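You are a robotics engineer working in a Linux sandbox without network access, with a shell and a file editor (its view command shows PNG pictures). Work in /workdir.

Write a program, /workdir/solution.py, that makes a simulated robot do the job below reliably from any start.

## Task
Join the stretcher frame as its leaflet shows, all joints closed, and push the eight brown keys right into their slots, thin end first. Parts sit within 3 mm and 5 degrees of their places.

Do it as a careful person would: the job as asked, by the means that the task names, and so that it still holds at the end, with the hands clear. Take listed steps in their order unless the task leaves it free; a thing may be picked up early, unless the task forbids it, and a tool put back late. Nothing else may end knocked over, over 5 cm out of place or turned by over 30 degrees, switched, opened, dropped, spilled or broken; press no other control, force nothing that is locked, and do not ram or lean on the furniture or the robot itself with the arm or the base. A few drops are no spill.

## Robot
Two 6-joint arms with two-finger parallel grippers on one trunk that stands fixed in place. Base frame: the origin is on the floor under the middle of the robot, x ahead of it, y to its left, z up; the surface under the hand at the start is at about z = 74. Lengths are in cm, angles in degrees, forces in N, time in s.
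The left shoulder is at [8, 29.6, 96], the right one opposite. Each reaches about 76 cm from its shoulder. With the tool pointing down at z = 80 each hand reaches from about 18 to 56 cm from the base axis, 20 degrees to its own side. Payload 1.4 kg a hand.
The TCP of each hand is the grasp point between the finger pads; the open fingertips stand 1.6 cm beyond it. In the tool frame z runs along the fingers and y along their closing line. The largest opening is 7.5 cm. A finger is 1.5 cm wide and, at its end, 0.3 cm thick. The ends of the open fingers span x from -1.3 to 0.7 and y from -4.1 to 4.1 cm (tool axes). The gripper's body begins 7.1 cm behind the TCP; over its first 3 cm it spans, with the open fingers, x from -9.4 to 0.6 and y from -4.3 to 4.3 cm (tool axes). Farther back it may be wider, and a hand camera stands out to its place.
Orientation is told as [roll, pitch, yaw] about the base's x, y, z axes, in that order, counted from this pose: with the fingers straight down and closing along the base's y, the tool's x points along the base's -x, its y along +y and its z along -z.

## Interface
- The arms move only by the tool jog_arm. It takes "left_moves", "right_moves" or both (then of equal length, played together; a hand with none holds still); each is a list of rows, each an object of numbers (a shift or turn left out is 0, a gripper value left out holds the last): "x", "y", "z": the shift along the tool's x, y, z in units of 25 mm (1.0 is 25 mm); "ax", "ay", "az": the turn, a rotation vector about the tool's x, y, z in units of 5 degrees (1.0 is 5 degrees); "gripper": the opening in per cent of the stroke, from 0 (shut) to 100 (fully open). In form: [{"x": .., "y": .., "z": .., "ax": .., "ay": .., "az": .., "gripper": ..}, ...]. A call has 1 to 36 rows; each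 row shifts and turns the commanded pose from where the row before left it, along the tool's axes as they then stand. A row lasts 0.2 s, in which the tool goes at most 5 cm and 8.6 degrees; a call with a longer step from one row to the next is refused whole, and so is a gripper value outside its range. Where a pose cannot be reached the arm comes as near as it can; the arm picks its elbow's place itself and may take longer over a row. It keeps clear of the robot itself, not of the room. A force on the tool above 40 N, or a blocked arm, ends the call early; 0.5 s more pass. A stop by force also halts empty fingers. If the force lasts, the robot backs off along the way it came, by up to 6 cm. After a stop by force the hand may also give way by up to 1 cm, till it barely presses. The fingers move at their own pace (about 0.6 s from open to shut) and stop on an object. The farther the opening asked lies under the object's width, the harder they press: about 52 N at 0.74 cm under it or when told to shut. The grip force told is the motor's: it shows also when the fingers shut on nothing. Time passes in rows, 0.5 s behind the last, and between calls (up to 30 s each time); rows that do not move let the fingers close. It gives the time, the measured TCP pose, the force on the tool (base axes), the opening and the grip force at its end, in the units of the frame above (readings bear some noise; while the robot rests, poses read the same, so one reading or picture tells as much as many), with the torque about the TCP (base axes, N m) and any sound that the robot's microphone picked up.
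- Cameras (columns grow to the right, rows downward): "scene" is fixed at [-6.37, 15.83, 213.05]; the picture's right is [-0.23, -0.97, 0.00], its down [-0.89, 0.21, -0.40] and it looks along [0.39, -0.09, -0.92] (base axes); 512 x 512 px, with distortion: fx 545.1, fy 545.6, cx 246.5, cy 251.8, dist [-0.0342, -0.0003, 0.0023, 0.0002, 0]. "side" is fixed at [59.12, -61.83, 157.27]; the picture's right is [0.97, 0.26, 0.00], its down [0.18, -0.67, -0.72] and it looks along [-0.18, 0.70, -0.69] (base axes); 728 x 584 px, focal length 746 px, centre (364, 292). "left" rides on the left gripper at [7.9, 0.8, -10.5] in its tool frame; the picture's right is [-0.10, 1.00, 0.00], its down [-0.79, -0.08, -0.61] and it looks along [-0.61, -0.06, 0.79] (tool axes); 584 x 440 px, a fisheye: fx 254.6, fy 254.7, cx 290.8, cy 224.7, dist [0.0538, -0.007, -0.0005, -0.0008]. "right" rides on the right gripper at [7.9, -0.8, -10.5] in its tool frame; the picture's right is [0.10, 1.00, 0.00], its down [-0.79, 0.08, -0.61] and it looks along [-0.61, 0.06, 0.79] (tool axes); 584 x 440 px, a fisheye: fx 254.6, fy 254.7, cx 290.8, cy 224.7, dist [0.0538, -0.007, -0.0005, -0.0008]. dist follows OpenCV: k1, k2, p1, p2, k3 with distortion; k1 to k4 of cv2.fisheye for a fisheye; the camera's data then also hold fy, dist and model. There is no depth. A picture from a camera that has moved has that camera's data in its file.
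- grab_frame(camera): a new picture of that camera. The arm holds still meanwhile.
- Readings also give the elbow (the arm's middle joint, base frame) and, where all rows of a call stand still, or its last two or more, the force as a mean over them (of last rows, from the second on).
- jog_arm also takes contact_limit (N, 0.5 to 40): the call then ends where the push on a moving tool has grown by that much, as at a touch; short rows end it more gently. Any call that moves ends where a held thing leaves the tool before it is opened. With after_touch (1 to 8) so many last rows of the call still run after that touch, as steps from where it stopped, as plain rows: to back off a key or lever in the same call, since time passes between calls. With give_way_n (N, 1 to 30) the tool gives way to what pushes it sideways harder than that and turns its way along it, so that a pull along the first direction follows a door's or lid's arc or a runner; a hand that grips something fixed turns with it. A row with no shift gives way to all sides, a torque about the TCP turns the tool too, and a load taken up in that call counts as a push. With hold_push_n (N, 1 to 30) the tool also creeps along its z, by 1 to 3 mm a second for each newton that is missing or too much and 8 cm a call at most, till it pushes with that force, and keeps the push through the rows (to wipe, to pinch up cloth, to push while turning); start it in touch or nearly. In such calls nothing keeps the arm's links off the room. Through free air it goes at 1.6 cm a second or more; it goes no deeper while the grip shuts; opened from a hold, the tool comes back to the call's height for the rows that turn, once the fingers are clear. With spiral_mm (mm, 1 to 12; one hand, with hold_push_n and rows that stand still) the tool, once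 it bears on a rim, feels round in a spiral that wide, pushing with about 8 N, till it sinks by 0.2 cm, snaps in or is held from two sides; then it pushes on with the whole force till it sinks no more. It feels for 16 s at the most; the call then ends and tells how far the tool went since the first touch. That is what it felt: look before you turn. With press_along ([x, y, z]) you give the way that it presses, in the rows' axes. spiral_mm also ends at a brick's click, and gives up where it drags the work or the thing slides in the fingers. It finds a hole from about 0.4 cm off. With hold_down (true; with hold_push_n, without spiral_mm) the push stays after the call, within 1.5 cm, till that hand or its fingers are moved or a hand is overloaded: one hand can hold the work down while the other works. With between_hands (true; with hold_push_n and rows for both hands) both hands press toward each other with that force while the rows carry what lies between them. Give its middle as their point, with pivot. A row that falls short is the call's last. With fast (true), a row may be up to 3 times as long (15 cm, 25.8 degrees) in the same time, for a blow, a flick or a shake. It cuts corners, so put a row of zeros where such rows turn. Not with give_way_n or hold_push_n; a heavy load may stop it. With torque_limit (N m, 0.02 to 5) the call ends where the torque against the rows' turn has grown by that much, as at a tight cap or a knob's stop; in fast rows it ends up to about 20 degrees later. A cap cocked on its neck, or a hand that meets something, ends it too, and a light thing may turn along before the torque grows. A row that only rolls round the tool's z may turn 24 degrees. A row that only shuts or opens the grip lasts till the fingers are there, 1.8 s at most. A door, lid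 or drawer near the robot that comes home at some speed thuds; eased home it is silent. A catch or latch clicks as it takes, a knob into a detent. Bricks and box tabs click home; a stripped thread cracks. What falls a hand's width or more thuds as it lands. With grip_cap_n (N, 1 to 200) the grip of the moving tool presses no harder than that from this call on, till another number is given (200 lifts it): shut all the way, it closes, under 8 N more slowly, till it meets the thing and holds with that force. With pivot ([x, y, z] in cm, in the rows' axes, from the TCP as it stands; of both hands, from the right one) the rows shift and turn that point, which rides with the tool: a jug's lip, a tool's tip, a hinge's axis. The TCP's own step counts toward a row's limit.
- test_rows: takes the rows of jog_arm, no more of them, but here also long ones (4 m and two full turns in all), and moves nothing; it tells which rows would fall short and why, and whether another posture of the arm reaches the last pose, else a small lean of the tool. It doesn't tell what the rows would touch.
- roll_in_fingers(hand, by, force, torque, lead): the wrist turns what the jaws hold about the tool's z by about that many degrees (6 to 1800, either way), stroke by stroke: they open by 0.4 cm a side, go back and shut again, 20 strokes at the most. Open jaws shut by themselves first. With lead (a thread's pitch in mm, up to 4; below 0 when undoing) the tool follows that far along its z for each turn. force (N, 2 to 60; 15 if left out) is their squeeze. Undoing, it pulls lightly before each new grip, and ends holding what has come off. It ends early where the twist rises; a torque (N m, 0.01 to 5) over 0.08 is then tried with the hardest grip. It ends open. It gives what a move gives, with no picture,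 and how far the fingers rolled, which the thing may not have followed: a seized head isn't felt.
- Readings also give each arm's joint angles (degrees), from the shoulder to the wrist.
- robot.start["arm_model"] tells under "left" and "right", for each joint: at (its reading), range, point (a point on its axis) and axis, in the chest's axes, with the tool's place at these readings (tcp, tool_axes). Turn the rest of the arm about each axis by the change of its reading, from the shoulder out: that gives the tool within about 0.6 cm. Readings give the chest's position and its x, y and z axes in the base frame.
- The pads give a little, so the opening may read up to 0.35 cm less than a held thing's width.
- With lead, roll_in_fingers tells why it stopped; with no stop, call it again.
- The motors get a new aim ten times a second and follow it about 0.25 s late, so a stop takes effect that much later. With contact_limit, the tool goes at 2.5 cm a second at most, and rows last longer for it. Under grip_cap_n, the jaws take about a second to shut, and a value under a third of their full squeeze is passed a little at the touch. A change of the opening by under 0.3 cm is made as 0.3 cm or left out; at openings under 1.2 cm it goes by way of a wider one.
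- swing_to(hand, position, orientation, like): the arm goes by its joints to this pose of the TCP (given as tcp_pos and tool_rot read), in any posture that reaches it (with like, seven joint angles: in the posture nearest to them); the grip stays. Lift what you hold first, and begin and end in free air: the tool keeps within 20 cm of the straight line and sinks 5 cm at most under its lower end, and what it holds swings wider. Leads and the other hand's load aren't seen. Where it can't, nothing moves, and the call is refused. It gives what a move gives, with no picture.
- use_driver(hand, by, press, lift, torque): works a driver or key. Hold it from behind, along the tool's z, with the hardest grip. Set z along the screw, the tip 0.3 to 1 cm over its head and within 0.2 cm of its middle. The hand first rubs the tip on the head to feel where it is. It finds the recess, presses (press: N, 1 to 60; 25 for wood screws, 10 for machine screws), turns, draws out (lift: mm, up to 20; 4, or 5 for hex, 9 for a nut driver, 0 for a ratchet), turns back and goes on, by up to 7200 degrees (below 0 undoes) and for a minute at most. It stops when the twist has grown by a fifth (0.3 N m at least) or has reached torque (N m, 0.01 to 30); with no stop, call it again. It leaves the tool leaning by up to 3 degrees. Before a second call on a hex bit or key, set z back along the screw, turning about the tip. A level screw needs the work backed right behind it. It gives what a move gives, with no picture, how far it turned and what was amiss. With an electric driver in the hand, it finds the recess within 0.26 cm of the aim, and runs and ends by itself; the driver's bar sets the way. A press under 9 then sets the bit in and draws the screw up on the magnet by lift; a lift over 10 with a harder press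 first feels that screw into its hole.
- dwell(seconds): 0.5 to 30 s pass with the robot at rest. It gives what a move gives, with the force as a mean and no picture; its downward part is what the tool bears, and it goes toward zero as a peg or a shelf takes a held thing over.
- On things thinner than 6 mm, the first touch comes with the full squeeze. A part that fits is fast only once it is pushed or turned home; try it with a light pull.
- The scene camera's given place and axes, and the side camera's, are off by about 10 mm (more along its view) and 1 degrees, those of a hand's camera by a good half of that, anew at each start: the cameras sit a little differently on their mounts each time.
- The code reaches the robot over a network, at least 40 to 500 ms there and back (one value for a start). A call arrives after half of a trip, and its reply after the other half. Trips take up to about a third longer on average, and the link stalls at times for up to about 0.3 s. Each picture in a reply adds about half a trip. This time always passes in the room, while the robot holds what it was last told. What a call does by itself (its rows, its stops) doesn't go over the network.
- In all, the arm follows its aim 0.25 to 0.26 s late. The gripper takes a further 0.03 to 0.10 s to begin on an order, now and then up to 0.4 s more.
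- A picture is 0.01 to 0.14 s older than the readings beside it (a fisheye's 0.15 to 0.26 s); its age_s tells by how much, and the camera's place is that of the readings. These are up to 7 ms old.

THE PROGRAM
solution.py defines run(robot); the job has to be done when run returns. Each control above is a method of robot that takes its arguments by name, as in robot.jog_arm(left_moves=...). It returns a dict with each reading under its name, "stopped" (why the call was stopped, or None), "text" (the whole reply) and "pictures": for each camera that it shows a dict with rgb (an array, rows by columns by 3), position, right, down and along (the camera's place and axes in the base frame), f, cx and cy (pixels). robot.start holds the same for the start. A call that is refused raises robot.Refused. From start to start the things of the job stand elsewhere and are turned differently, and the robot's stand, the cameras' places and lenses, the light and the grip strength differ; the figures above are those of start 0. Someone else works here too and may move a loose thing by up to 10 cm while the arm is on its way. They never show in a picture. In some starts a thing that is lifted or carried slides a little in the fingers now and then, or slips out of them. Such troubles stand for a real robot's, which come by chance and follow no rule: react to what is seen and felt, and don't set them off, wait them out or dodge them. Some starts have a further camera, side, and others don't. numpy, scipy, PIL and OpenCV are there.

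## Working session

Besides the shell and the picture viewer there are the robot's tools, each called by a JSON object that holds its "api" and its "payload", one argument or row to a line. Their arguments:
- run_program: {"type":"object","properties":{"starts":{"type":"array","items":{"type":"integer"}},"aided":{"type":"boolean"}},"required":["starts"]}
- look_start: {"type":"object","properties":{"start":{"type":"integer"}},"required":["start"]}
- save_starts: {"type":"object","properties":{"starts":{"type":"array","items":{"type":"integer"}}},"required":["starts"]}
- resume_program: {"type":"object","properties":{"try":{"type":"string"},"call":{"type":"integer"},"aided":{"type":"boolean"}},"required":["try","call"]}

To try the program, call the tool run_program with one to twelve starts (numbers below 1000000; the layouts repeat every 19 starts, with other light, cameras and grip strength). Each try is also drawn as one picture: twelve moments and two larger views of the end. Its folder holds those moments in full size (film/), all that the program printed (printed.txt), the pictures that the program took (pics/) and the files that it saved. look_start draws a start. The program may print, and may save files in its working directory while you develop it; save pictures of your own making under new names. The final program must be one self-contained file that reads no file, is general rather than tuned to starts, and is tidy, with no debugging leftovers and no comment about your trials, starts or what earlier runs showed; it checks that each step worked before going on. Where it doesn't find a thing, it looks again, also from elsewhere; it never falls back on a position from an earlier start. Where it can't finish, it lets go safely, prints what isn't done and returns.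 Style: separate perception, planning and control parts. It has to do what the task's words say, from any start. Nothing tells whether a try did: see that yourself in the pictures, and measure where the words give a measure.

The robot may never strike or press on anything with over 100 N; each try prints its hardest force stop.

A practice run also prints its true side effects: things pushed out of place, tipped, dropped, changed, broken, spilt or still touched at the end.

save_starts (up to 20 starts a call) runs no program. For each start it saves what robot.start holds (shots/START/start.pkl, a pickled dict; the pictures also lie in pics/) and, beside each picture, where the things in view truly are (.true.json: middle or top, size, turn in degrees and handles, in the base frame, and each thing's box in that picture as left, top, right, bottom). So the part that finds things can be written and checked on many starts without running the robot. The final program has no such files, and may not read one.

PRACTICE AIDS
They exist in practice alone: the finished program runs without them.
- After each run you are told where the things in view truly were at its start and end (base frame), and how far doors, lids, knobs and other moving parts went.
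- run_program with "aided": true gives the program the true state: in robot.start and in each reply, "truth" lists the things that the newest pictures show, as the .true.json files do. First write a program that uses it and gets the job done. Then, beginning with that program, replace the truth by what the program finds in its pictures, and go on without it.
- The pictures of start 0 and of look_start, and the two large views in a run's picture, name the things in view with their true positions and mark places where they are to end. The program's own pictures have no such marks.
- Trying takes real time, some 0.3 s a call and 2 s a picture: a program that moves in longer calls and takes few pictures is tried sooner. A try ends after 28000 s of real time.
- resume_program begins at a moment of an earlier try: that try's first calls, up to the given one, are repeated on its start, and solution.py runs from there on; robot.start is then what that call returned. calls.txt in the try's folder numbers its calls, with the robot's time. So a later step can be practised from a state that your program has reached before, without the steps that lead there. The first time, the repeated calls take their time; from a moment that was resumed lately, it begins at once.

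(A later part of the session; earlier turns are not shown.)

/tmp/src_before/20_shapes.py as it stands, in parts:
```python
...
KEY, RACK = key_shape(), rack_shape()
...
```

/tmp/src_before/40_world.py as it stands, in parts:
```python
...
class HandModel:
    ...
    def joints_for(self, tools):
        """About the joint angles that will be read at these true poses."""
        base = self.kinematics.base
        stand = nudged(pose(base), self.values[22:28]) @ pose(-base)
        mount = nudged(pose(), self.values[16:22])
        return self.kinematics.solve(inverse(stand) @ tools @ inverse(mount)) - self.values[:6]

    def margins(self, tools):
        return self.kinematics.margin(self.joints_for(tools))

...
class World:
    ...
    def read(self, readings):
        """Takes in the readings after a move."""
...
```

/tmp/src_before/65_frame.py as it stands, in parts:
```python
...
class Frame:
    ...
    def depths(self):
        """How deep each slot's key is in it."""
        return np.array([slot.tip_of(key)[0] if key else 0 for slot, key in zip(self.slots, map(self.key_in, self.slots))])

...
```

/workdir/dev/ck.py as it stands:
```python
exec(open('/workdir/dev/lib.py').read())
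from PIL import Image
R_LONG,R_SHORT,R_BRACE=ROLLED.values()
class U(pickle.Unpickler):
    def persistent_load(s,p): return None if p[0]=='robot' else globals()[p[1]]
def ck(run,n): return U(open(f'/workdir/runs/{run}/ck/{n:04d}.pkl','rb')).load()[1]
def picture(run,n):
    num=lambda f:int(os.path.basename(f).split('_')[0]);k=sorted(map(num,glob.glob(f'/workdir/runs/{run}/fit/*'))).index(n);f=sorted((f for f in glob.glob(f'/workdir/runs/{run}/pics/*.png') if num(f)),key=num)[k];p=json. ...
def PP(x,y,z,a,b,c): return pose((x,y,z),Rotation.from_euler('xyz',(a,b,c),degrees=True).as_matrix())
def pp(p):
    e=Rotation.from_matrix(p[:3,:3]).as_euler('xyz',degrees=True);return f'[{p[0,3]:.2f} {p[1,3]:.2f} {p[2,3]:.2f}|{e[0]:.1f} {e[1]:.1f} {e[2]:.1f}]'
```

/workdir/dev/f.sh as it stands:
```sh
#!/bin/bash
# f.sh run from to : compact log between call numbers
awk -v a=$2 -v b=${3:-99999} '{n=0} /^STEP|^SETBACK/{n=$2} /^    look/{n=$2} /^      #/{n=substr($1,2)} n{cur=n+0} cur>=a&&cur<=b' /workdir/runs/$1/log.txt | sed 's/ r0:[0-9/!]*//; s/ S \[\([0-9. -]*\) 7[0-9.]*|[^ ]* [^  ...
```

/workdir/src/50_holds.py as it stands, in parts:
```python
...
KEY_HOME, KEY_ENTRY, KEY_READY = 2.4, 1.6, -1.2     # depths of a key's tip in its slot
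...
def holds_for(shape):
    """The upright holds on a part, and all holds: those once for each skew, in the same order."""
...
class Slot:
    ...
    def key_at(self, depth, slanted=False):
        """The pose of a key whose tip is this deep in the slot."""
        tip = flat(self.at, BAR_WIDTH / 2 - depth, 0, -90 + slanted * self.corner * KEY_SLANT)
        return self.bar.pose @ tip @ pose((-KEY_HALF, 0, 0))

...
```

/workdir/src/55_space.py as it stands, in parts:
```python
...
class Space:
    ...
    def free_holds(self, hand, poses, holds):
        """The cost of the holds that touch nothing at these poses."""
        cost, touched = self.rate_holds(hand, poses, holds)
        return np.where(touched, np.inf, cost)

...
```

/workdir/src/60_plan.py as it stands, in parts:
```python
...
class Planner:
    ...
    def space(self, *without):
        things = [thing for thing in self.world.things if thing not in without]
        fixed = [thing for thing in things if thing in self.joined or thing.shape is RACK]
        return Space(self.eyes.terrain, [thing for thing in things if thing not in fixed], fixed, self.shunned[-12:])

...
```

```bash
cd /workdir && cat > /tmp/a.py <<'E'
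exec(open('/workdir/dev/ck.py').read())
J=ck('032_start18',816);P=J.planner;F=J.frame
sp=P.space(*J.world.keys)
s=F.slots[-1];up=holds_for(KEY)[0];h=J.world.hands['left']
for d in (KEY_READY,KEY_ENTRY):
    t=s.key_at(d,True)@up.tools
    print(d,h.margins(t).round(1),sp.free_holds(h,s.key_at(d,True),up).round(1))
    print(h.joints_for(t).round(0))
print([ (k.host is not None,k.lost,pp(k.pose)) for k in J.world.keys])
print(F.depths())
E
python3 /tmp/a.py; W=200 dev/f.sh 032_start18 810 818 | grep -v '^#' | cut -c1-200 | head -20
```

```text
-1.2 [  2.3   4.3  -1.    5.5  -7.2 -13.9  -4.4 -18.    0.4 -22.4] [inf 1.7 inf 3.1 inf inf inf inf inf inf]
[[ 19.  71.  43.  70.  89. 102.]
 [ 16.  70.  47.  66.  82.  99.]
 [ 21.  73.  36.  75.  96. 104.]
 [ 14.  69.  49.  63.  75.  97.]
 [ 24.  79.  24.  83. 102. 107.]
 [ 28.  85.  10.  84.  89. -69.]
 [ 26.  77.  29.  75.  82. -71.]
 [ 30.  86.   2.  86.  95. -67.]
 [ 24.  72.  39.  69.  75. -73.]
 [ 32.  87.  -7.  88. 101. -64.]]
1.6 [  5.2   6.3   3.3   6.9   0.3  -2.5   1.5 -12.8   4.2 -16.8] [inf inf 2.3 inf inf inf inf inf 3.7 inf]
[[ 16.  68.  48.  67.  89.  99.]
 [ 13.  67.  51.  64.  82.  96.]
 [ 18.  69.  45.  70.  96. 101.]
 [ 11.  68.  52.  63.  75.  94.]
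 [ 21.  72.  39.  75. 102. 104.]
 [ 25.  76.  33.  74.  89. -72.]
 [ 23.  71.  41.  69.  82. -74.]
 [ 28.  86.  12.  86.  95. -69.]
 [ 21.  68.  46.  66.  75. -76.]
 [ 30.  87.   4.  88. 102. -67.]]
[(True, False, '[56.12 -15.55 75.66|0.4 -1.2 -1.8]'), (True, False, '[57.28 10.77 75.72|0.2 -1.0 -1.8]'), (True, False, '[42.53 -14.96 75.70|0.0 -1.7 177.8]'), (True, False, '[43.39 11.40 75.72|-0.3 -0.3 178.3]'), (False, False, '[56.49 -38.08 75.87|0.0 0.0 -92.1]'), (True, False, '[46.02 -18.72 75.68|-0.1 -0.9 -92.4]'), (True, False, '[52.43 -18.95 75.68|-0.2 -1.3 -90.5]'), (True, False, '[47.37 14.75 75.71|-0.0 -0.0 87.4]')]
[2.46 2.36 2.41 2.4  2.39 2.43 2.39 0.  ]
look 816 left 0.3s L1:193/194 S2:83/106 b3:104/105 s4:100/110 s5:46/46
STEP 816 t=1250.0 s4[ 0.01  0.08 -0.16] s5[-0.04  0.06 -0.04] b3[-0.06  0.13  0.02] L1[0.02 0.31 0.49] keys 2.46 2.36 2.41 2.40 2.39 2.43 2.39
bring k10[56.49 -38.08 75.87|0.0 0.0 -92.1]
SETBACK 816 no hand reaches the place for a part ['<genexpr>','key_up','g','bring']
STEP 816 t=1250.0 s4[ 0.01  0.08 -0.16] s5[-0.04  0.06 -0.04] b3[-0.06  0.13  0.02] L1[0.02 0.31 0.49] keys 2.46 2.36 2.41 2.40 2.39 2.43 2.39
bring k10[56.49 -38.08 75.87|0.0 0.0 -92.1]
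SETBACK 816 no hand reaches the place for a part ['<genexpr>','key_up','g','bring']
STEP 816 t=1250.0 s4[ 0.01  0.08 -0.16] s5[-0.04  0.06 -0.04] b3[-0.06  0.13  0.02] L1[0.02 0.31 0.49] keys 2.46 2.36 2.41 2.40 2.39 2.43 2.39
bring k10[56.49 -38.08 75.87|0.0 0.0 -92.1]
SETBACK 816 no hand reaches the place for a part ['<genexpr>','key_up','g','bring']
STEP 816 t=1250.0 s4[ 0.01  0.08 -0.16] s5[-0.04  0.06 -0.04] b3[-0.06  0.13  0.02] L1[0.02 0.31 0.49] keys 2.46 2.36 2.41 2.40 2.39 2.43 2.39
bring k10[56.49 -38.08 75.87|0.0 0.0 -92.1]
SETBACK 816 no hand reaches the place for a part ['<genexpr>','key_up','g','bring']
STEP 816 t=1250.0 s4[ 0.01  0.08 -0.16] s5[-0.04  0.06 -0.04] b3[-0.06  0.13  0.02] L1[0.02 0.31 0.49] keys 2.46 2.36 2.41 2.40 2.39 2.43 2.39
bring k10[56.49 -38.08 75.87|0.0 0.0 -92.1]
SETBACK 816 no hand reaches the place for a part ['<genexpr>','key_up','g','bring']
STEP 816 t=1250.0 s4[ 0.01  0.08 -0.16] s5[-0.04  0.06 -0.04] b3[-0.06  0.13  0.02] L1[0.02 0.31 0.49] keys 2.46 2.36 2.41 2.40 2.39 2.43 2.39
bring k10[56.49 -38.08 75.87|0.0 0.0 -92.1]
SETBACK 816 no hand reaches the place for a part ['<genexpr>','key_up','g','bring']
STEP 816 t=1250.0 s4[ 0.01  0.08 -0.16] s5[-0.04  0.06 -0.04] b3[-0.06  0.13  0.02] L1[0.02 0.31 0.49] keys 2.46 2.36 2.41 2.40 2.39 2.43 2.39
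```

```bash
cd /workdir && W=200 dev/f.sh 032_start3 700 1200 | grep -v '^#' | grep -v '^look' | grep -v '^held' | cut -c1-170 | awk '!/^STEP/ || NR%1==0' | sed 's/s3\[.*keys/keys/' | head -150
```

```text
advance left slot(s5,3.2) [-0.03 -1.    0.  ] 0.32 6
advance left slot(s5,3.2) [ 0.14 -1.48  0.  ] 0.18 5
aim left slot(s5,3.2)
advance left slot(s5,3.2) [-0.05 -1.    0.  ] 0.32 6
advance left slot(s5,3.2) [ 0.08 -1.12  0.  ] 0.18 5
STEP 729 t=1183.6 keys 2.40 2.28 2.44 2.40 1.63
press S1[45.82 16.39 75.69|-0.2 -0.1 89.0] left hold(at3.1 flip0 p0 sk0) c0.2 0.0
take S1[45.82 16.39 75.69|-0.2 -0.1 89.0] left hold(at3.1 flip0 p0 sk0)
square_up left 0.0
STEP 753 t=1218.3 keys 2.40 2.27 2.44 2.39 1.63
squeeze slot(s5,3.2) k8[39.39 1.45 75.70|-0.0 -0.0 -82.5] right hold(at0.4 flip0 p0 sk0) c0.5
STEP 768 t=1248.9 keys 2.39 2.28 2.35 2.39 1.63
squeeze slot(s5,3.2) k8[39.40 1.97 75.70|-0.0 -0.0 -81.3] right hold(at0.4 flip0 p0 sk0) c0.5
STEP 780 t=1268.8 keys 2.39 2.28 2.35 2.39 1.63
squeeze slot(s5,3.2) k8[39.38 2.60 75.70|-0.0 -0.0 -81.2] right hold(at0.4 flip0 p0 sk0) c0.6
STEP 793 t=1289.6 keys 2.39 2.29 2.35 2.39 1.63
squeeze slot(s5,3.2) k8[39.25 3.30 75.70|-0.0 -0.0 -80.9] right hold(at0.4 flip0 p0 sk0) c0.7
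STEP 808 t=1312.0 keys 2.39 2.30 2.34 2.39 1.63
bring k7[33.70 -17.90 75.87|-0.0 0.0 -92.9]
take k7[33.70 -17.90 75.87|-0.0 0.0 -92.9] right hold(at-2.1 flip1 p-7 sk0)
enter right slot(s5,-3.2)
aim right slot(s5,-3.2)
advance right slot(s5,-3.2) [ 0.03 -1.    0.  ] 0.32 6
advance right slot(s5,-3.2) [-0.11 -1.22  0.  ] 0.18 5
advance right slot(s5,-3.2) [-0.06 -0.63  0.  ] 0.18 5
STEP 848 t=1377.6 keys 2.39 2.33 2.29 2.39 1.63 1.63
squeeze slot(s5,-3.2) k7[33.09 3.52 75.70|0.0 -0.5 -94.3] right hold(at0.4 flip0 p0 sk0) c0.3
STEP 861 t=1403.0 keys 2.39 2.45 2.29 2.39 2.40
view [39.2   3.75 74.  ]
STEP 864 t=1417.2 keys 2.39 2.45 2.29 2.39 2.40
survey
STEP 866 t=1424.7 keys 2.39 2.45 2.29 2.39 2.40
view [39.2   3.75 74.  ]
STEP 868 t=1433.1 keys 2.39 2.45 2.29 2.39 2.41
view [58. 35. 74.]
STEP 871 t=1444.3 keys 2.38 2.45 2.29 2.39 2.41
view [ 58. -25.  74.]
STEP 874 t=1455.7 keys 2.38 2.45 2.29 2.39 2.41
survey
STEP 876 t=1462.6 keys 2.38 2.46 2.29 2.38 2.41
view [39.2   3.75 74.  ]
STEP 878 t=1471.1 keys 2.38 2.45 2.30 2.39 2.41
view [58. -5. 74.]
STEP 881 t=1484.3 keys 2.38 2.45 2.30 2.39 2.41
view [38. 35. 74.]
STEP 884 t=1495.2 keys 2.38 2.45 2.30 2.38 2.41
survey
STEP 886 t=1499.9 keys 2.38 2.45 2.30 2.38 2.41
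view [58. 15. 74.]
STEP 888 t=1508.0 keys 2.38 2.45 2.30 2.38 2.41
view [38. 50. 74.]
STEP 890 t=1513.2 keys 2.38 2.45 2.30 2.38 2.41
view [38. -5. 74.]
STEP 893 t=1523.3 keys 2.38 2.45 2.30 2.38 2.41
survey
STEP 895 t=1529.8 keys 2.38 2.45 2.30 2.38 2.41
view [ 58. -25.  74.]
STEP 897 t=1538.9 keys 2.38 2.45 2.30 2.38 2.41
view [38. 15. 74.]
STEP 900 t=1550.2 keys 2.37 2.44 2.30 2.37 2.41
bring k11[49.44 -18.77 75.87|-0.0 0.0 -92.8]
take k11[49.44 -18.77 75.87|-0.0 0.0 -92.8] right hold(at-1.9 flip0 p0 sk0)
lay right [25.18 -6.53 74.25|0.0 0.0 90.0]
STEP 929 t=1597.6 keys 2.37 2.44 2.30 2.37 2.41
bring k11[25.04 -6.55 74.25|-0.0 0.0 91.1]
take k11[25.04 -6.55 74.25|-0.0 0.0 91.1] left hold(at-2.1 flip1 p0 sk0)
enter left slot(s3,3.2)
aim left slot(s3,3.2)
advance left slot(s3,3.2) [-0.03  1.    0.  ] 0.32 6
advance left slot(s3,3.2) [-0.18  1.13  0.  ] 0.18 5
STEP 960 t=1659.7 keys 2.38 2.44 2.30 2.30 2.41 1.73
squeeze slot(s3,3.2) k11[33.10 35.61 75.70|0.0 -0.2 99.0] left hold(at0.4 flip0 p0 sk0) c0.3
STEP 976 t=1688.5 keys 2.18 2.44 2.30 2.30 2.41 2.40
squeeze slot(S1,13.2) k13[42.68 32.97 75.75|-0.7 -0.0 1.2] left hold(at0.4 flip0 p0 sk0) c0.0
STEP 988 t=1713.0 keys 2.39 2.44 2.30 2.30 2.41 2.55
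bring k9[39.86 2.71 74.25|-0.0 -0.0 -88.0]
view [39.86  2.71 74.25]
STEP 990 t=1718.0 keys 2.39 2.42 2.30 2.30 2.41 2.55
bring k9[39.86 2.71 74.25|-0.0 -0.0 -88.0]
drag k9[39.86 2.71 74.25|-0.0 -0.0 -88.0] right hold(at-1.6 flip0 p0 sk15.0) c2.6 [-2.  4.  0.]
STEP 1016 t=1764.9 keys 2.41 2.41 2.32 2.30 2.41 2.55
view [37.86  6.7  74.  ]
STEP 1018 t=1768.3 keys 2.41 2.41 2.32 2.30 2.41 2.55
survey
STEP 1020 t=1776.1 keys 2.41 2.41 2.32 2.30 2.41 2.54
bring k9[38.83 9.56 74.25|-0.0 0.0 -85.7]
take k9[38.83 9.56 74.25|-0.0 0.0 -85.7] left hold(at-2.1 flip1 p0 sk0)
enter left slot(s3,-3.2)
aim left slot(s3,-3.2)
advance left slot(s3,-3.2) [-0.03  1.    0.  ] 0.32 6
SETBACK 1046 stopped in row 17 (left hand): the held thing left the tool; the commanded pose is now the measured one ['<genexpr>','key_up','g','bring','<lambda>','g','ent
STEP 1049 t=1829.2 keys 2.39 2.37 2.32 2.30 2.40 2.47
view [39.16 34.1  74.  ]
STEP 1051 t=1837.4 keys 2.39 2.37 2.32 2.30 2.40 2.46
survey
STEP 1053 t=1842.7 keys 2.39 2.37 2.32 2.31 2.40 2.46
view [39.16 34.1  74.  ]
STEP 1055 t=1849.5 keys 2.39 2.37 2.32 2.31 2.40 2.46
view [58. 35. 74.]
STEP 1057 t=1853.8 keys 2.39 2.37 2.32 2.31 2.40 2.46
view [ 58. -25.  74.]
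STEP 1060 t=1866.2 keys 2.39 2.37 2.32 2.31 2.40 2.46
survey
STEP 1062 t=1873.0 keys 2.39 2.37 2.32 2.31 2.40 2.46
view [39.16 34.1  74.  ]
STEP 1064 t=1879.2 keys 2.39 2.37 2.32 2.31 2.40 2.46
view [58. -5. 74.]
STEP 1067 t=1889.9 keys 2.39 2.37 2.32 2.31 2.40 2.46
view [38. 35. 74.]
STEP 1070 t=1901.5 keys 2.39 2.37 2.32 2.31 2.40 2.46
survey
STEP 1072 t=1906.8 keys 2.39 2.37 2.32 2.31 2.40 2.46
view [58. 15. 74.]
STEP 1074 t=1915.0 keys 2.39 2.37 2.32 2.31 2.40 2.46
view [38. 50. 74.]
STEP 1076 t=1920.3 keys 2.39 2.37 2.32 2.31 2.40 2.46
view [38. -5. 74.]
STEP 1079 t=1930.4 keys 2.39 2.37 2.32 2.31 2.40 2.46
survey
STEP 1081 t=1937.1 keys 2.39 2.37 2.32 2.31 2.40 2.46
view [ 58. -25.  74.]
STEP 1083 t=1946.0 keys 2.39 2.37 2.32 2.31 2.40 2.46
view [38. 15. 74.]
STEP 1086 t=1957.5 keys 2.39 2.37 2.32 2.31 2.40 2.46
bring k8[40.05 8.90 74.25|0.0 -0.0 -86.4]
take k8[40.05 8.90 74.25|0.0 -0.0 -86.4] left hold(at-1.9 flip0 p7 sk0)
enter left slot(s3,-3.2)
aim left slot(s3,-3.2)
advance left slot(s3,-3.2) [-0.03  1.    0.  ] 0.32 6
aim left slot(s3,-3.2)
advance left slot(s3,-3.2) [-0.04  1.    0.  ] 0.32 6
advance left slot(s3,-3.2) [0.08 0.97 0.  ] 0.18 5
STEP 1135 t=2058.8 keys 2.51 2.36 2.48 2.40 2.40 2.46
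view [39.12 36.38 74.  ]
STEP 1137 t=2066.4 keys 2.51 2.36 2.48 2.41 2.40 2.46
survey
STEP 1139 t=2071.3 keys 2.51 2.36 2.47 2.41 2.40 2.46
view [39.12 36.38 74.  ]
STEP 1141 t=2078.8 keys 2.50 2.36 2.47 2.41 2.40 2.45
view [58. 35. 74.]
STEP 1143 t=2082.2 keys 2.49 2.36 2.47 2.41 2.40 2.45
view [ 58. -25.  74.]
STEP 1146 t=2092.7 keys 2.49 2.36 2.47 2.41 2.40 2.45
survey
STEP 1148 t=2098.7 keys 2.49 2.36 2.47 2.41 2.40 2.45
view [39.12 36.38 74.  ]
STEP 1150 t=2105.2 keys 2.50 2.36 2.47 2.41 2.40 2.45
view [58. -5. 74.]
STEP 1153 t=2116.0 keys 2.50 2.36 2.46 2.41 2.40 2.45
view [38. 35. 74.]
```

```bash
cd /workdir && sed -n 1,144p src/20_shapes.py
```

```text
# ======================================================================================
# Perception: shapes of the parts
# ======================================================================================

BENCH, WOOD, WOOD_SIDE, BROWN, HOLE, FINGER, UNKNOWN = range(7)

BAR_HEIGHT, BAR_WIDTH, BRACE_WIDTH = 3.4, 3.2, 2.6
LONG_HALF, SHORT_HALF, TENON_LENGTH = 20.0, 6.8, 2.2
TENON_WIDTH, TENON_HEIGHT, CHAMFER = 2.2, 1.0, 0.2
CORNER_AT = LONG_HALF - BAR_WIDTH / 2
LONG_SLOT_AT, SHORT_SLOT_AT = 13.2, 3.2
MORTISE_DARK, SLOT_DARK = (2.28, 1.0), (1.54, 0.53)      # the part of each opening that looks dark
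KEY_HALF, KEY_THICK, KEY_HEAD, KEY_TIP, KEY_BEVEL = 2.49, 0.5, 1.82, 1.14, 0.14
RACK_HALF, RACK_PLATE, RACK_TOP = (11.0, 7.5), 0.4, 1.62
RAIL_AT, RAIL_WIDTH, RAIL_HALF = 4.0, 2.52, 10.5
BAR_Z, BAR_TOP = TABLE_Z + BAR_HEIGHT / 2, TABLE_Z + BAR_HEIGHT
# Sections of a finger: tool z, from x, to x, inner and outer face counted from the pad.
FINGER_SECTIONS = ((-5.2, -6.55, 0.82, 0.37, 2.32), (-1.12, -2.8, 0.75, 0.05, 0.72),
                   (1.6, -0.52, 0.7, 0.0, 0.28))

BLOCK_FACES = ((0, 1, 3, 2), (4, 5, 7, 6), (0, 1, 5, 4), (2, 3, 7, 6), (0, 2, 6, 4), (1, 3, 7, 5))
BLOCK_EDGES = [(tuple(sorted(set(f) & set(g))), (i, j))
               for (i, f), (j, g) in itertools.combinations(enumerate(BLOCK_FACES), 2)
               if len(set(f) & set(g)) == 2]


def loft(sections):
    """Convex blocks between rectangles (x, y0, y1, z0, z1) that follow each other along x."""
    rings = [[(x, y, z) for y in (y0, y1) for z in (z0, z1)] for x, y0, y1, z0, z1 in sections]
    return [np.array(a + b, float) for a, b in zip(rings, rings[1:])]


def box(x0, x1, y0, y1, z0, z1):
    return loft([(x0, y0, y1, z0, z1), (x1, y0, y1, z0, z1)])


def taper(sections):
    """Like loft, for centred rectangles (x, width, height)."""
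    return loft([(x, -w / 2, w / 2, -h / 2, h / 2) for x, w, h in sections])


class Shape:
    """Convex blocks with a material each, and points along their edges."""

    def __init__(self, groups, spacing=0.2, kind=None):
        self.kind = kind or self        # the upright shape, if this one is a bar that lies on its side
        self.corners = np.array([b for blocks, _ in groups for b in blocks])
        self.material = np.array([m for blocks, m in groups for _ in blocks])
        quads = self.corners[:, np.array(BLOCK_FACES)]
        normal = unit(np.cross(quads[:, :, 2] - quads[:, :, 0], quads[:, :, 3] - quads[:, :, 1]))
        outward = quads.mean(2) - self.corners.mean(1)[:, None]
        self.normal = normal * np.sign((normal * outward).sum(-1, keepdims=True))
        self.offset = (self.normal * quads.mean(2)).sum(-1)
        rows = []
        for block, corners in enumerate(self.corners):
            for (a, b), faces in BLOCK_EDGES:
                length = norm(corners[b] - corners[a])
                count = int(round(length / spacing))
                rows += [(block, a, b, *faces, k, (k + 0.5) / count) for k in range(count)]
        rows = np.array(rows)
        block, a, b, face_a, face_b, self.rank = rows[:, :6].astype(int).T
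        start, end = self.corners[block, a], self.corners[block, b]
        self.points = start + rows[:, 6:] * (end - start)
        self.tangents = unit(end - start)
        self.sides = np.stack([self.normal[block, face_a], self.normal[block, face_b]], 1)
        self.spacing = spacing
        self.half, self.core = np.abs(self.corners).max((0, 1)), np.abs(self.corners[0]).max(0)
        self.holes = self.corners[self.material == HOLE].mean(1)


def hole(at, size):
    """A dark opening in a bar's inner face; its lower lip is lit."""
    width, height = size
    return box(at - width / 2, at + width / 2, BAR_WIDTH / 2 - 0.02, BAR_WIDTH / 2 + 0.003,
               0.055 - height / 2, 0.055 + height / 2)


def long_shape():
    """x runs along the bar, y out of the face with the mortises, z up."""
    holes = hole(0, MORTISE_DARK)
    for s in (-1, 1):
        holes += hole(s * CORNER_AT, MORTISE_DARK) + hole(s * LONG_SLOT_AT, SLOT_DARK)
    body = taper([(-LONG_HALF, BAR_WIDTH, BAR_HEIGHT), (LONG_HALF, BAR_WIDTH, BAR_HEIGHT)])
    return Shape([(body, WOOD), (holes, HOLE)])


def short_shape(width, slots):
    """x runs along the bar, y out of the face with the key slots, z up."""
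    blocks = taper([(-SHORT_HALF, width, BAR_HEIGHT), (SHORT_HALF, width, BAR_HEIGHT)])
    w, h, end = TENON_WIDTH, TENON_HEIGHT, SHORT_HALF + TENON_LENGTH
    holes = []
    for s in (-1, 1):
        blocks += taper([(s * SHORT_HALF, w, h), (s * (end - CHAMFER), w, h),
                         (s * end, w - 2 * CHAMFER, h - 2 * CHAMFER)])
        if slots:
            holes += hole(s * SHORT_SLOT_AT, SLOT_DARK)
    return Shape([(blocks, WOOD), (holes, HOLE)])


def key_shape():
    """x points to the thin end, z up."""
    return Shape([(taper([(-KEY_HALF, KEY_HEAD, KEY_THICK), (KEY_HALF - KEY_BEVEL, KEY_TIP, KEY_THICK),
                          (KEY_HALF, KEY_TIP - 2.4 * KEY_BEVEL, KEY_THICK - 2 * KEY_BEVEL)]), BROWN)], 0.1)


def rack_shape():
    """x runs along the rails; the origin lies on the bench."""
    blocks = box(-RACK_HALF[0], RACK_HALF[0], -RACK_HALF[1], RACK_HALF[1], 0, RACK_PLATE)
    for y in (-RAIL_AT, RAIL_AT):
        blocks += box(-RAIL_HALF, RAIL_HALF, y - RAIL_WIDTH / 2, y + RAIL_WIDTH / 2, RACK_PLATE, RACK_TOP)
    return Shape([(blocks, WOOD)])


def on_its_side(shape):
    """A bar that has rolled over by a quarter turn."""
    blocks = shape.corners[shape.material == WOOD][:, [0, 2, 1, 3, 4, 6, 5, 7]]
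    return Shape([(blocks[..., [0, 2, 1]], WOOD)], kind=shape)


LONG, SHORT, BRACE = long_shape(), short_shape(BAR_WIDTH, True), short_shape(BRACE_WIDTH, False)
KEY, RACK = key_shape(), rack_shape()
ROLLED = {shape: on_its_side(shape) for shape in (LONG, SHORT, BRACE)}


def rest_height(shape):
    return TABLE_Z if shape is RACK else TABLE_Z + shape.core[2]


@functools.cache
def gripper_shape(opening, margin=0.0):
    """The fingers and the gripper's body in the tool frame."""
    fingers = []
    for s in (-1, 1):
        rings = [(z + margin, x0 - margin, x1 + margin, s * (opening / 2 + inner - margin),
                  s * (opening / 2 + outer + margin)) for z, x0, x1, inner, outer in FINGER_SECTIONS]
        fingers += [b[:, [1, 2, 0]] for b in loft(rings)]
    base = FINGER_SECTIONS[0][0] + 0.3
    reach = max(opening / 2 + 3.0, 5.2)
    roots = [box(-9.4, 1.0, *sorted((s * (opening / 2 - 0.1), s * (opening / 2 + 3.0))), -7.0, base)[0]
             for s in (-1, 1)]
    body = box(-9.4, 1.2, -reach, reach, -20.0, -5.9)
    return Shape([(fingers, FINGER), (roots + body, UNKNOWN)], 0.1)
```

```bash
cd /workdir && cat dev/m.py; ls runs/032_start3/fit | awk -F_ '$1>=596 && $1<=812' | tr '\n' ' '
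```

```text
import sys,glob,cv2,numpy as np
# m.py run cols scale n1 n2 ... [crop=x0,y0,x1,y1] -> pics/m.png (fit pictures)
run=glob.glob('/workdir/runs/'+sys.argv[1])[0];cols=int(sys.argv[2]);sc=float(sys.argv[3]);ims=[];crop=None
args=sys.argv[4:]
if args[-1].startswith('crop='): crop=list(map(int,args.pop()[5:].split(',')))
for n in args:
    im=cv2.imread(glob.glob(f'{run}/fit/{int(n):03d}_*')[0])
    if crop: im=im[2*crop[1]:2*crop[3],2*crop[0]:2*crop[2]]
    im=cv2.resize(im,None,fx=sc,fy=sc,interpolation=cv2.INTER_AREA if sc<1 else cv2.INTER_CUBIC);cv2.putText(im,n,(5,20),0,.7,(0,255,255),2);ims.append(im)
H=max(i.shape[0] for i in ims);W=max(i.shape[1] for i in ims)
ims=[cv2.copyMakeBorder(i,0,H-i.shape[0],0,W-i.shape[1],0) for i in ims]
while len(ims)%cols: ims.append(np.zeros_like(ims[0]))
cv2.imwrite('/workdir/pics/m.png',np.vstack([np.hstack(ims[i:i+cols]) for i in range(0,len(ims),cols)]))
597_right.jpg 600_right.jpg 602_right.jpg 605_right.jpg 608_right.jpg 611_right.jpg 614_right.jpg 616_right.jpg 618_right.jpg 620_right.jpg 622_right.jpg 626_right.jpg 629_left.jpg 633_left.jpg 635_left.jpg 644_left.jpg 646_left.jpg 648_left.jpg 651_right.jpg 654_right.jpg 655_right.jpg 659_right.jpg 661_right.jpg 668_right.jpg 670_right.jpg 673_left.jpg 675_left.jpg 676_left.jpg 681_left.jpg 683_left.jpg 687_left.jpg 690_left.jpg 693_left.jpg 696_left.jpg 698_left.jpg 701_left.jpg 704_left.jpg 707_left.jpg 709_left.jpg 711_left.jpg 714_left.jpg 717_left.jpg 720_left.jpg 723_left.jpg 725_left.jpg 729_left.jpg 731_left.jpg 743_left.jpg 746_left.jpg 749_left.jpg 753_left.jpg 756_right.jpg 760_right.jpg 768_right.jpg 770_right.jpg 780_right.jpg 782_right.jpg 791_right.jpg 793_right.jpg 795_right.jpg 799_right.jpg 808_right.jpg 810_right.jpg 
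```

```bash
cd /workdir && W=200 dev/f.sh 032_start3 697 782 | cut -c1-190
```

```text
#697 l n=8 [41.39,3.51,77.35] r=[2.3,-2.6,-90.1] F=[1.3,-1.6,-1.2] w=1.73
look 698 left 0.3s S1:198/199 L2:203/203 b4:31/39 s5:48/53 k8:23/33 
held k8 [39.44 3.71 75.81|-0.7 -2.4 -84.3] grip [-1.91 0.08 1.34|179.5 2.5 178.1] T[41.6,3.0,75.9] -174.0 tip [-0.57 -0.35  0.21] open 0.69
aim left slot(s5,3.2)
#699 l n=10 [41.72,3.27,77.22] r=[2.6,-2.8,-90.1] F=[-1.8,0.7,-0.6] w=1.73
#700 l n=6 [41.83,3.11,77.13] r=[2.7,-2.9,-90.2] F=[0.1,-0.3,-0.2] w=1.73
look 701 left 0.6s S1:191/192 L2:198/200 b4:17/22 s5:59/69 k8:15/21 
held k8 [39.92 3.22 75.61|-0.7 -9.3 -85.5] grip [-2.03 0.04 1.36|179.0 8.9 179.2] T[42.1,2.6,75.8] -174.0 tip [-0.12  0.09  0.31] open 0.68
#702 l n=10 [41.41,3.45,76.56] r=[2.4,-2.7,-90.2] F=[0.0,-0.9,-1.0] w=1.73
#703 l n=6 [41.54,3.35,76.59] r=[2.6,-2.8,-90.2] F=[-2.0,0.2,-0.1] w=1.73
look 704 left 0.3s S1:190/193 L2:200/200 b4:18/26 s5:44/59 k8:17/25 
held k8 [39.62 3.46 75.06|-0.9 -8.5 -85.5] grip [-2.05 0.03 1.36|179.0 8.3 179.2] T[41.8,2.9,75.5] -174.0 tip [-0.34 -0.23 -0.27] open 0.69
#705 l n=2 [41.61,3.28,76.78] r=[2.7,-2.9,-90.2] F=[-0.1,0.3,-0.5] w=1.73
advance left slot(s5,3.2) [-0.03 -1.    0.  ] 0.32 6
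#706 l n=27 [41.5,2.59,76.96] r=[2.2,-2.4,-90.5] F=[-1.9,3.8,-0.6] w=1.73
look 707 left 0.4s S1:197/197 L2:206/206 b4:8/14 s5:49/57 k8:11/14 
held k8 [39.67 2.77 75.51|-1.3 -8.7 -85.5] grip [-2.08 0.03 1.31|178.9 8.9 179.0] T[41.9,2.4,75.9] -174.0 tip [ 0.26 -0.14  0.18] open 0.71
advance left slot(s5,3.2) [ 0.14 -1.48  0.  ] 0.18 5
#708 l n=17 [41.48,1.46,76.85] r=[2.0,-1.5,-90.5] F=[-1.6,3.9,0.6] w=1.73
look 709 left 0.5s S1:190/197 L2:209/217 s5:62/81 k8:9/16 
held k8 [39.67 1.70 75.41|-1.5 -7.9 -85.6] grip [-2.08 0.02 1.29|178.9 9.1 179.1] T[41.9,1.4,76.0] -174.0 tip [ 0.43 -0.09  0.05] open 0.72
#710 l n=9 [41.54,2.44,76.63] r=[2.3,-2.6,-90.1] F=[1.2,-1.2,-0.5] w=1.74
look 711 left 0.3s S1:193/195 L2:202/208 b4:12/18 s5:44/61 k8:13/21 
held k8 [39.54 2.46 75.15|-1.5 -7.8 -85.7] grip [-2.07 -0.01 1.31|178.7 7.9 179.4] T[41.7,2.2,75.9] -174.0 tip [-0.31 -0.29 -0.21] open 0.73
aim left slot(s5,3.2)
#712 l n=9 [41.9,2.37,77.18] r=[2.7,-2.9,-90.1] F=[-1.7,-0.3,-0.6] w=1.74
#713 l n=6 [41.93,2.25,77.28] r=[2.7,-2.9,-90.1] F=[-1.9,0.9,0.3] w=1.74
look 714 left 0.6s S1:188/191 L2:199/204 b4:11/19 s5:56/64 k8:9/11 
held k8 [40.00 2.28 75.85|-1.1 -8.2 -85.9] grip [-2.07 -0.02 1.29|178.7 7.9 179.6] T[42.2,2.0,76.5] -174.0 tip [-0.13  0.16  0.51] open 0.72
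#715 l n=10 [41.71,2.56,77.1] r=[2.4,-2.6,-90.1] F=[1.7,-0.6,-1.2] w=1.74
#716 l n=6 [41.79,2.45,77.12] r=[2.6,-2.8,-90.2] F=[1.0,-1.0,0.1] w=1.74
look 717 left 0.6s S1:187/190 L2:200/204 s5:37/63 k8:14/19 
held k8 [39.88 2.18 75.82|-1.2 -9.6 -85.3] grip [-2.36 0.03 1.11|178.7 9.4 178.8] T[42.1,2.2,76.3] -174.0 tip [-0.05  0.09  0.53] open 0.72
#718 l n=10 [41.7,2.86,76.99] r=[2.4,-2.7,-90.1] F=[0.2,-1.3,-1.1] w=1.74
#719 l n=6 [41.71,2.92,76.93] r=[2.4,-2.7,-90.1] F=[1.1,-0.8,0.1] w=1.74
look 720 left 0.3s S1:186/192 L2:198/203 b4:28/45 s5:47/52 k8:11/20 
held k8 [39.78 2.60 75.63|-1.3 -9.7 -85.2] grip [-2.38 0.03 1.12|178.8 9.6 178.9] T[41.9,2.6,76.2] -174.0 tip [-0.46 -0.04  0.35] open 0.72
#721 l n=3 [41.89,2.62,77.02] r=[2.7,-3.0,-90.2] F=[-0.8,0.3,-0.4] w=1.74
advance left slot(s5,3.2) [-0.05 -1.    0.  ] 0.32 6
#722 l n=27 [41.89,1.64,77.05] r=[2.5,-2.9,-90.6] F=[-1.3,1.9,0.7] w=1.74
look 723 left 0.3s S1:189/192 L2:204/209 b4:7/11 s5:63/67 k8:5/9 
held k8 [40.10 1.48 75.78|-1.2 -10.0 -85.7] grip [-2.39 0.03 1.13|178.8 9.7 179.0] T[42.2,1.6,76.3] -174.0 tip [0.62 0.27 0.51] open 0.72
advance left slot(s5,3.2) [ 0.08 -1.12  0.  ] 0.18 5
#724 l n=16 [41.87,0.63,77.11] r=[2.7,-2.7,-90.6] F=[-1.3,2.1,0.9] w=1.74
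look 725 left 0.5s S1:188/191 L2:208/208 s5:71/84 
held k8 [40.11 0.51 75.82|-0.9 -9.8 -85.7] grip [-2.39 0.03 1.13|178.8 9.7 179.0] T[42.3,0.7,76.7] -174.0 tip [1.58 0.37 0.54] open 0.72
#726 l n=1 [41.92,0.63,77.12] r=[2.5,-2.6,-90.6] F=[-1.8,1.9,0.8] w=1.74
#727 l n=2 [41.81,0.6,76.97] r=[2.5,-2.7,-90.7] F=[0.6,-1.9,-0.2] w=2.34
#728 l n=5 [41.94,0.64,80.35] r=[2.5,-2.6,-90.6] F=[-0.5,0.5,-0.6] w=2.34
look 729 left 0.5s S1:196/201 L2:201/205 s5:78/109 k10:21/36 
STEP 729 t=1183.6 s3[ 0.46  0.21 -0.29] s5[ 0.2   0.31 -1.85] b4[ 0.32  0.41 -1.45] L2[ 0.5   0.78 -0.26] keys 2.40 2.28 2.44 2.40 1.63
press S1[45.82 16.39 75.69|-0.2 -0.1 89.0] left hold(at3.1 flip0 p0 sk0) c0.2 0.0
take S1[45.82 16.39 75.69|-0.2 -0.1 89.0] left hold(at3.1 flip0 p0 sk0)
#730 l n=29 [47.93,17.99,81.38] r=[-3.3,-0.1,84.8] F=[0.0,-0.2,0.2] w=4.84
look 731 left 0.3s S1:143/148 L2:177/186 b4:174/186 k12:8/16!
#732 l n=4 [47.99,18.14,79.73] r=[-3.3,0.0,85.5] F=[0.0,-0.1,0.8] w=4.84
#733 l n=8 [47.82,18.01,76.45] r=[-3.2,0.1,85.5] F=[-1.7,0.2,0.2] w=4.84
#734 l n=2 [47.87,17.98,76.44] r=[-3.3,0.1,85.7] F=[1.0,0.7,2.4] w=3.19
square_up left 0.0
#735 l n=6 [47.86,17.97,76.44] r=[-3.3,0.1,85.6] F=[1.7,0.5,2.9] w=3.2
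#736 l n=4 [47.8,18.2,76.37] r=[-4.0,0.4,85.7] F=[-0.7,0.3,0.4] w=3.22
#737 l n=4 [47.68,18.28,76.45] r=[-4.6,0.8,85.8] F=[2.9,-0.5,3.9] w=3.22
#738 l n=4 [47.52,18.39,76.46] r=[-5.2,1.0,85.9] F=[2.9,-0.7,1.5] w=3.22
#739 l n=4 [47.16,18.55,76.49] r=[-5.5,1.0,86.1] F=[2.2,-1.1,1.3] w=3.22
#740 l n=3 [46.95,18.63,76.45] r=[-5.7,1.1,86.1] F=[3.5,-1.3,2.2] w=3.22
#741 l n=1 [46.81,18.71,76.49] r=[-5.7,1.1,86.2] F=[3.5,-1.3,0.4] w=3.22
#742 l n=1 [46.76,18.59,76.49] r=[-5.7,1.1,86.1] F=[4.8,-0.8,1.2] w=3.22
look 743 left 0.2s S1:82/85 L2:161/169 b4:198/203 k12:8/14
held S1 [44.82 16.94 75.70|-0.0 -0.0 90.1] grip [3.18 0.02 0.67|-177.3 1.0 179.9] T[47.2,16.0,75.8] -90.0 RACK 0.38 gap 0.51
#744 l n=4 [46.61,18.87,76.48] r=[-5.7,1.2,86.3] F=[4.1,-1.8,-0.3] w=3.22
#745 l n=2 [46.59,18.92,76.45] r=[-5.7,1.3,86.3] F=[3.7,-2.2,1.2] w=3.22
look 746 left 0.3s S1:83/85 L2:162/169 b4:200/201 k12:6/14!
held S1 [44.62 17.10 75.70|-0.0 -0.0 90.2] grip [3.18 0.03 0.67|-177.2 1.3 179.9] T[47.0,16.2,75.8] -90.0 RACK 0.26 gap 0.28
#747 l n=3 [46.44,19.24,76.46] r=[-5.4,1.4,86.3] F=[3.2,-1.2,-0.4] w=3.22
#748 l n=1 [46.43,19.21,76.45] r=[-5.3,1.4,86.3] F=[1.6,-0.5,0.4] w=3.22
look 749 left 0.3s S1:82/85 L2:151/173 b4:186/200 k12:6/14!
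held S1 [44.48 17.41 75.70|-0.0 0.0 90.2] grip [3.18 0.02 0.71|-177.6 1.4 179.9] T[46.8,16.5,75.8] -90.0 RACK -0.02 gap 0.19
#750 l n=3 [46.49,19.16,76.48] r=[-3.3,0.7,86.2] F=[-1.5,0.3,-0.3] w=3.2
#751 l n=2 [46.5,19.18,76.48] r=[-3.4,0.5,86.2] F=[-0.9,0.6,0.5] w=4.5
#752 l n=6 [46.59,19.09,80.49] r=[-3.2,0.5,86.1] F=[1.8,-0.1,-0.9] w=4.5
look 753 left 0.2s S1:137/145 L2:168/187 b4:164/177 
STEP 753 t=1218.3 s3[-0.11  0.2   0.02] s5[-0.11  0.01  0.01] b4[-0.14  0.11  0.47] L2[-0.1   0.19  0.12] keys 2.40 2.27 2.44 2.39 1.63
squeeze slot(s5,3.2) k8[39.39 1.45 75.70|-0.0 -0.0 -82.5] right hold(at0.4 flip0 p0 sk0) c0.5
#754 l n=19 [19.81,52.15,97.19] r=[3.7,-1.0,-3.5] F=[0.0,1.1,-0.4] w=4.5
#755 r n=27 [40.99,-0.15,81.29] r=[1.0,0.6,-0.5] F=[-2.0,-1.5,0.0] w=7.46
look 756 right 0.6s S1:160/181 L2:121/161 s3:45/47 b4:101/108 s5:123/128 
#757 r n=4 [40.99,0.07,79.6] r=[0.7,1.0,-0.3] F=[0.3,-0.6,0.8] w=7.46
#758 r n=1 [40.91,0.05,79.33] r=[0.5,1.2,-0.3] F=[-1.7,-1.5,0.5] w=7.46
#759 r n=1 [41.04,0.14,79.47] r=[0.7,0.9,0.0] F=[-2.3,-0.3,-0.4] w=7.46
look 760 right 0.6s S1:156/177 L2:122/150 s3:25/27 b4:111/118 s5:125/134 
#761 r n=7 [41.07,0.12,76.87] r=[0.6,1.0,-0.1] F=[-2.7,-1.2,0.4] w=7.46
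#762 r n=1 [41.06,0.15,76.78] r=[0.7,0.9,0.0] F=[0.9,1.3,0.5] w=7.46
#763 r n=3 [41.1,-0.01,76.68] r=[1.2,0.7,-0.1] F=[1.9,1.8,5.1] w=7.46
#764 r n=6 [40.81,-0.87,76.74] r=[-0.6,1.4,0.5] F=[-1.3,-2.5,1.8] w=3.2
#765 r n=6 [40.82,-0.85,76.74] r=[-0.7,1.5,0.5] F=[-1.8,-3.1,2.3] w=3.18
#766 r n=2 [40.82,-0.9,76.83] r=[-0.8,1.5,0.6] F=[-2.3,-0.8,0.6] w=4.18
#767 r n=6 [41.15,-0.44,80.15] r=[0.2,0.8,0.2] F=[-0.7,-0.4,0.3] w=4.18
look 768 right 0.5s S1:159/164 L2:132/148 s3:19/20 b4:105/106 s5:118/124 k10:5/9 k13:9/16
STEP 768 t=1248.9 s3[-0.03  0.06 -0.57] s5[-0.11 -0.01  0.84] b4[-0.11 -0.01  0.58] L2[-0.17  0.09 -0.01] keys 2.39 2.28 2.35 2.39 1.63
squeeze slot(s5,3.2) k8[39.40 1.97 75.70|-0.0 -0.0 -81.3] right hold(at0.4 flip0 p0 sk0) c0.5
#769 r n=1 [40.97,0.65,81.31] r=[1.3,0.5,0.5] F=[-1.1,-1.1,-0.2] w=7.48
look 770 right 0.6s S1:154/172 L2:151/171 s3:51/53 b4:107/108 s5:127/128 
#771 r n=4 [40.85,0.82,79.63] r=[0.6,1.2,0.2] F=[1.6,1.5,0.5] w=7.48
#772 r n=7 [40.89,0.92,76.8] r=[0.7,1.2,0.2] F=[0.5,0.0,1.4] w=7.48
#773 r n=1 [40.95,0.85,76.74] r=[0.8,1.2,0.0] F=[1.7,1.3,3.5] w=7.48
#774 r n=1 [40.93,0.87,76.74] r=[0.9,1.2,0.0] F=[1.5,1.1,3.0] w=7.48
#775 r n=4 [40.96,0.59,76.73] r=[1.6,1.2,-0.3] F=[2.2,2.2,3.7] w=7.49
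#776 r n=6 [40.73,-0.25,76.76] r=[-0.1,1.4,0.4] F=[-2.1,-2.6,0.2] w=3.2
#777 r n=6 [40.8,-0.28,76.78] r=[0.0,1.6,0.3] F=[-3.0,-2.7,0.7] w=3.18
#778 r n=2 [40.84,-0.17,76.81] r=[0.0,1.4,0.2] F=[-1.2,-1.4,1.5] w=4.18
#779 r n=6 [40.85,-0.06,80.41] r=[0.3,1.1,0.1] F=[1.1,0.2,-1.1] w=4.18
look 780 right 0.7s S1:157/164 L2:138/157 s3:24/26 b4:106/108 s5:128/130 
STEP 780 t=1268.8 s3[-0.12  0.05 -0.12] s5[-0.14 -0.    1.05] b4[-0.16 -0.03  0.89] L2[-0.3   0.08 -0.07] keys 2.39 2.28 2.35 2.39 1.63
squeeze slot(s5,3.2) k8[39.38 2.60 75.70|-0.0 -0.0 -81.2] right hold(at0.4 flip0 p0 sk0) c0.6
#781 r n=2 [40.92,1.41,81.37] r=[1.2,0.4,0.6] F=[-2.6,-1.6,-1.0] w=7.48
look 782 right 0.5s S1:156/169 L2:147/171 s3:54/54 b4:107/109 s5:124/128 
```

```bash
cd /workdir && python3 dev/m.py 032_start3 3 0.8 616 620 626 696 701 723 725 729 756 crop=140,120,460,400
```

```text
(no output)
```

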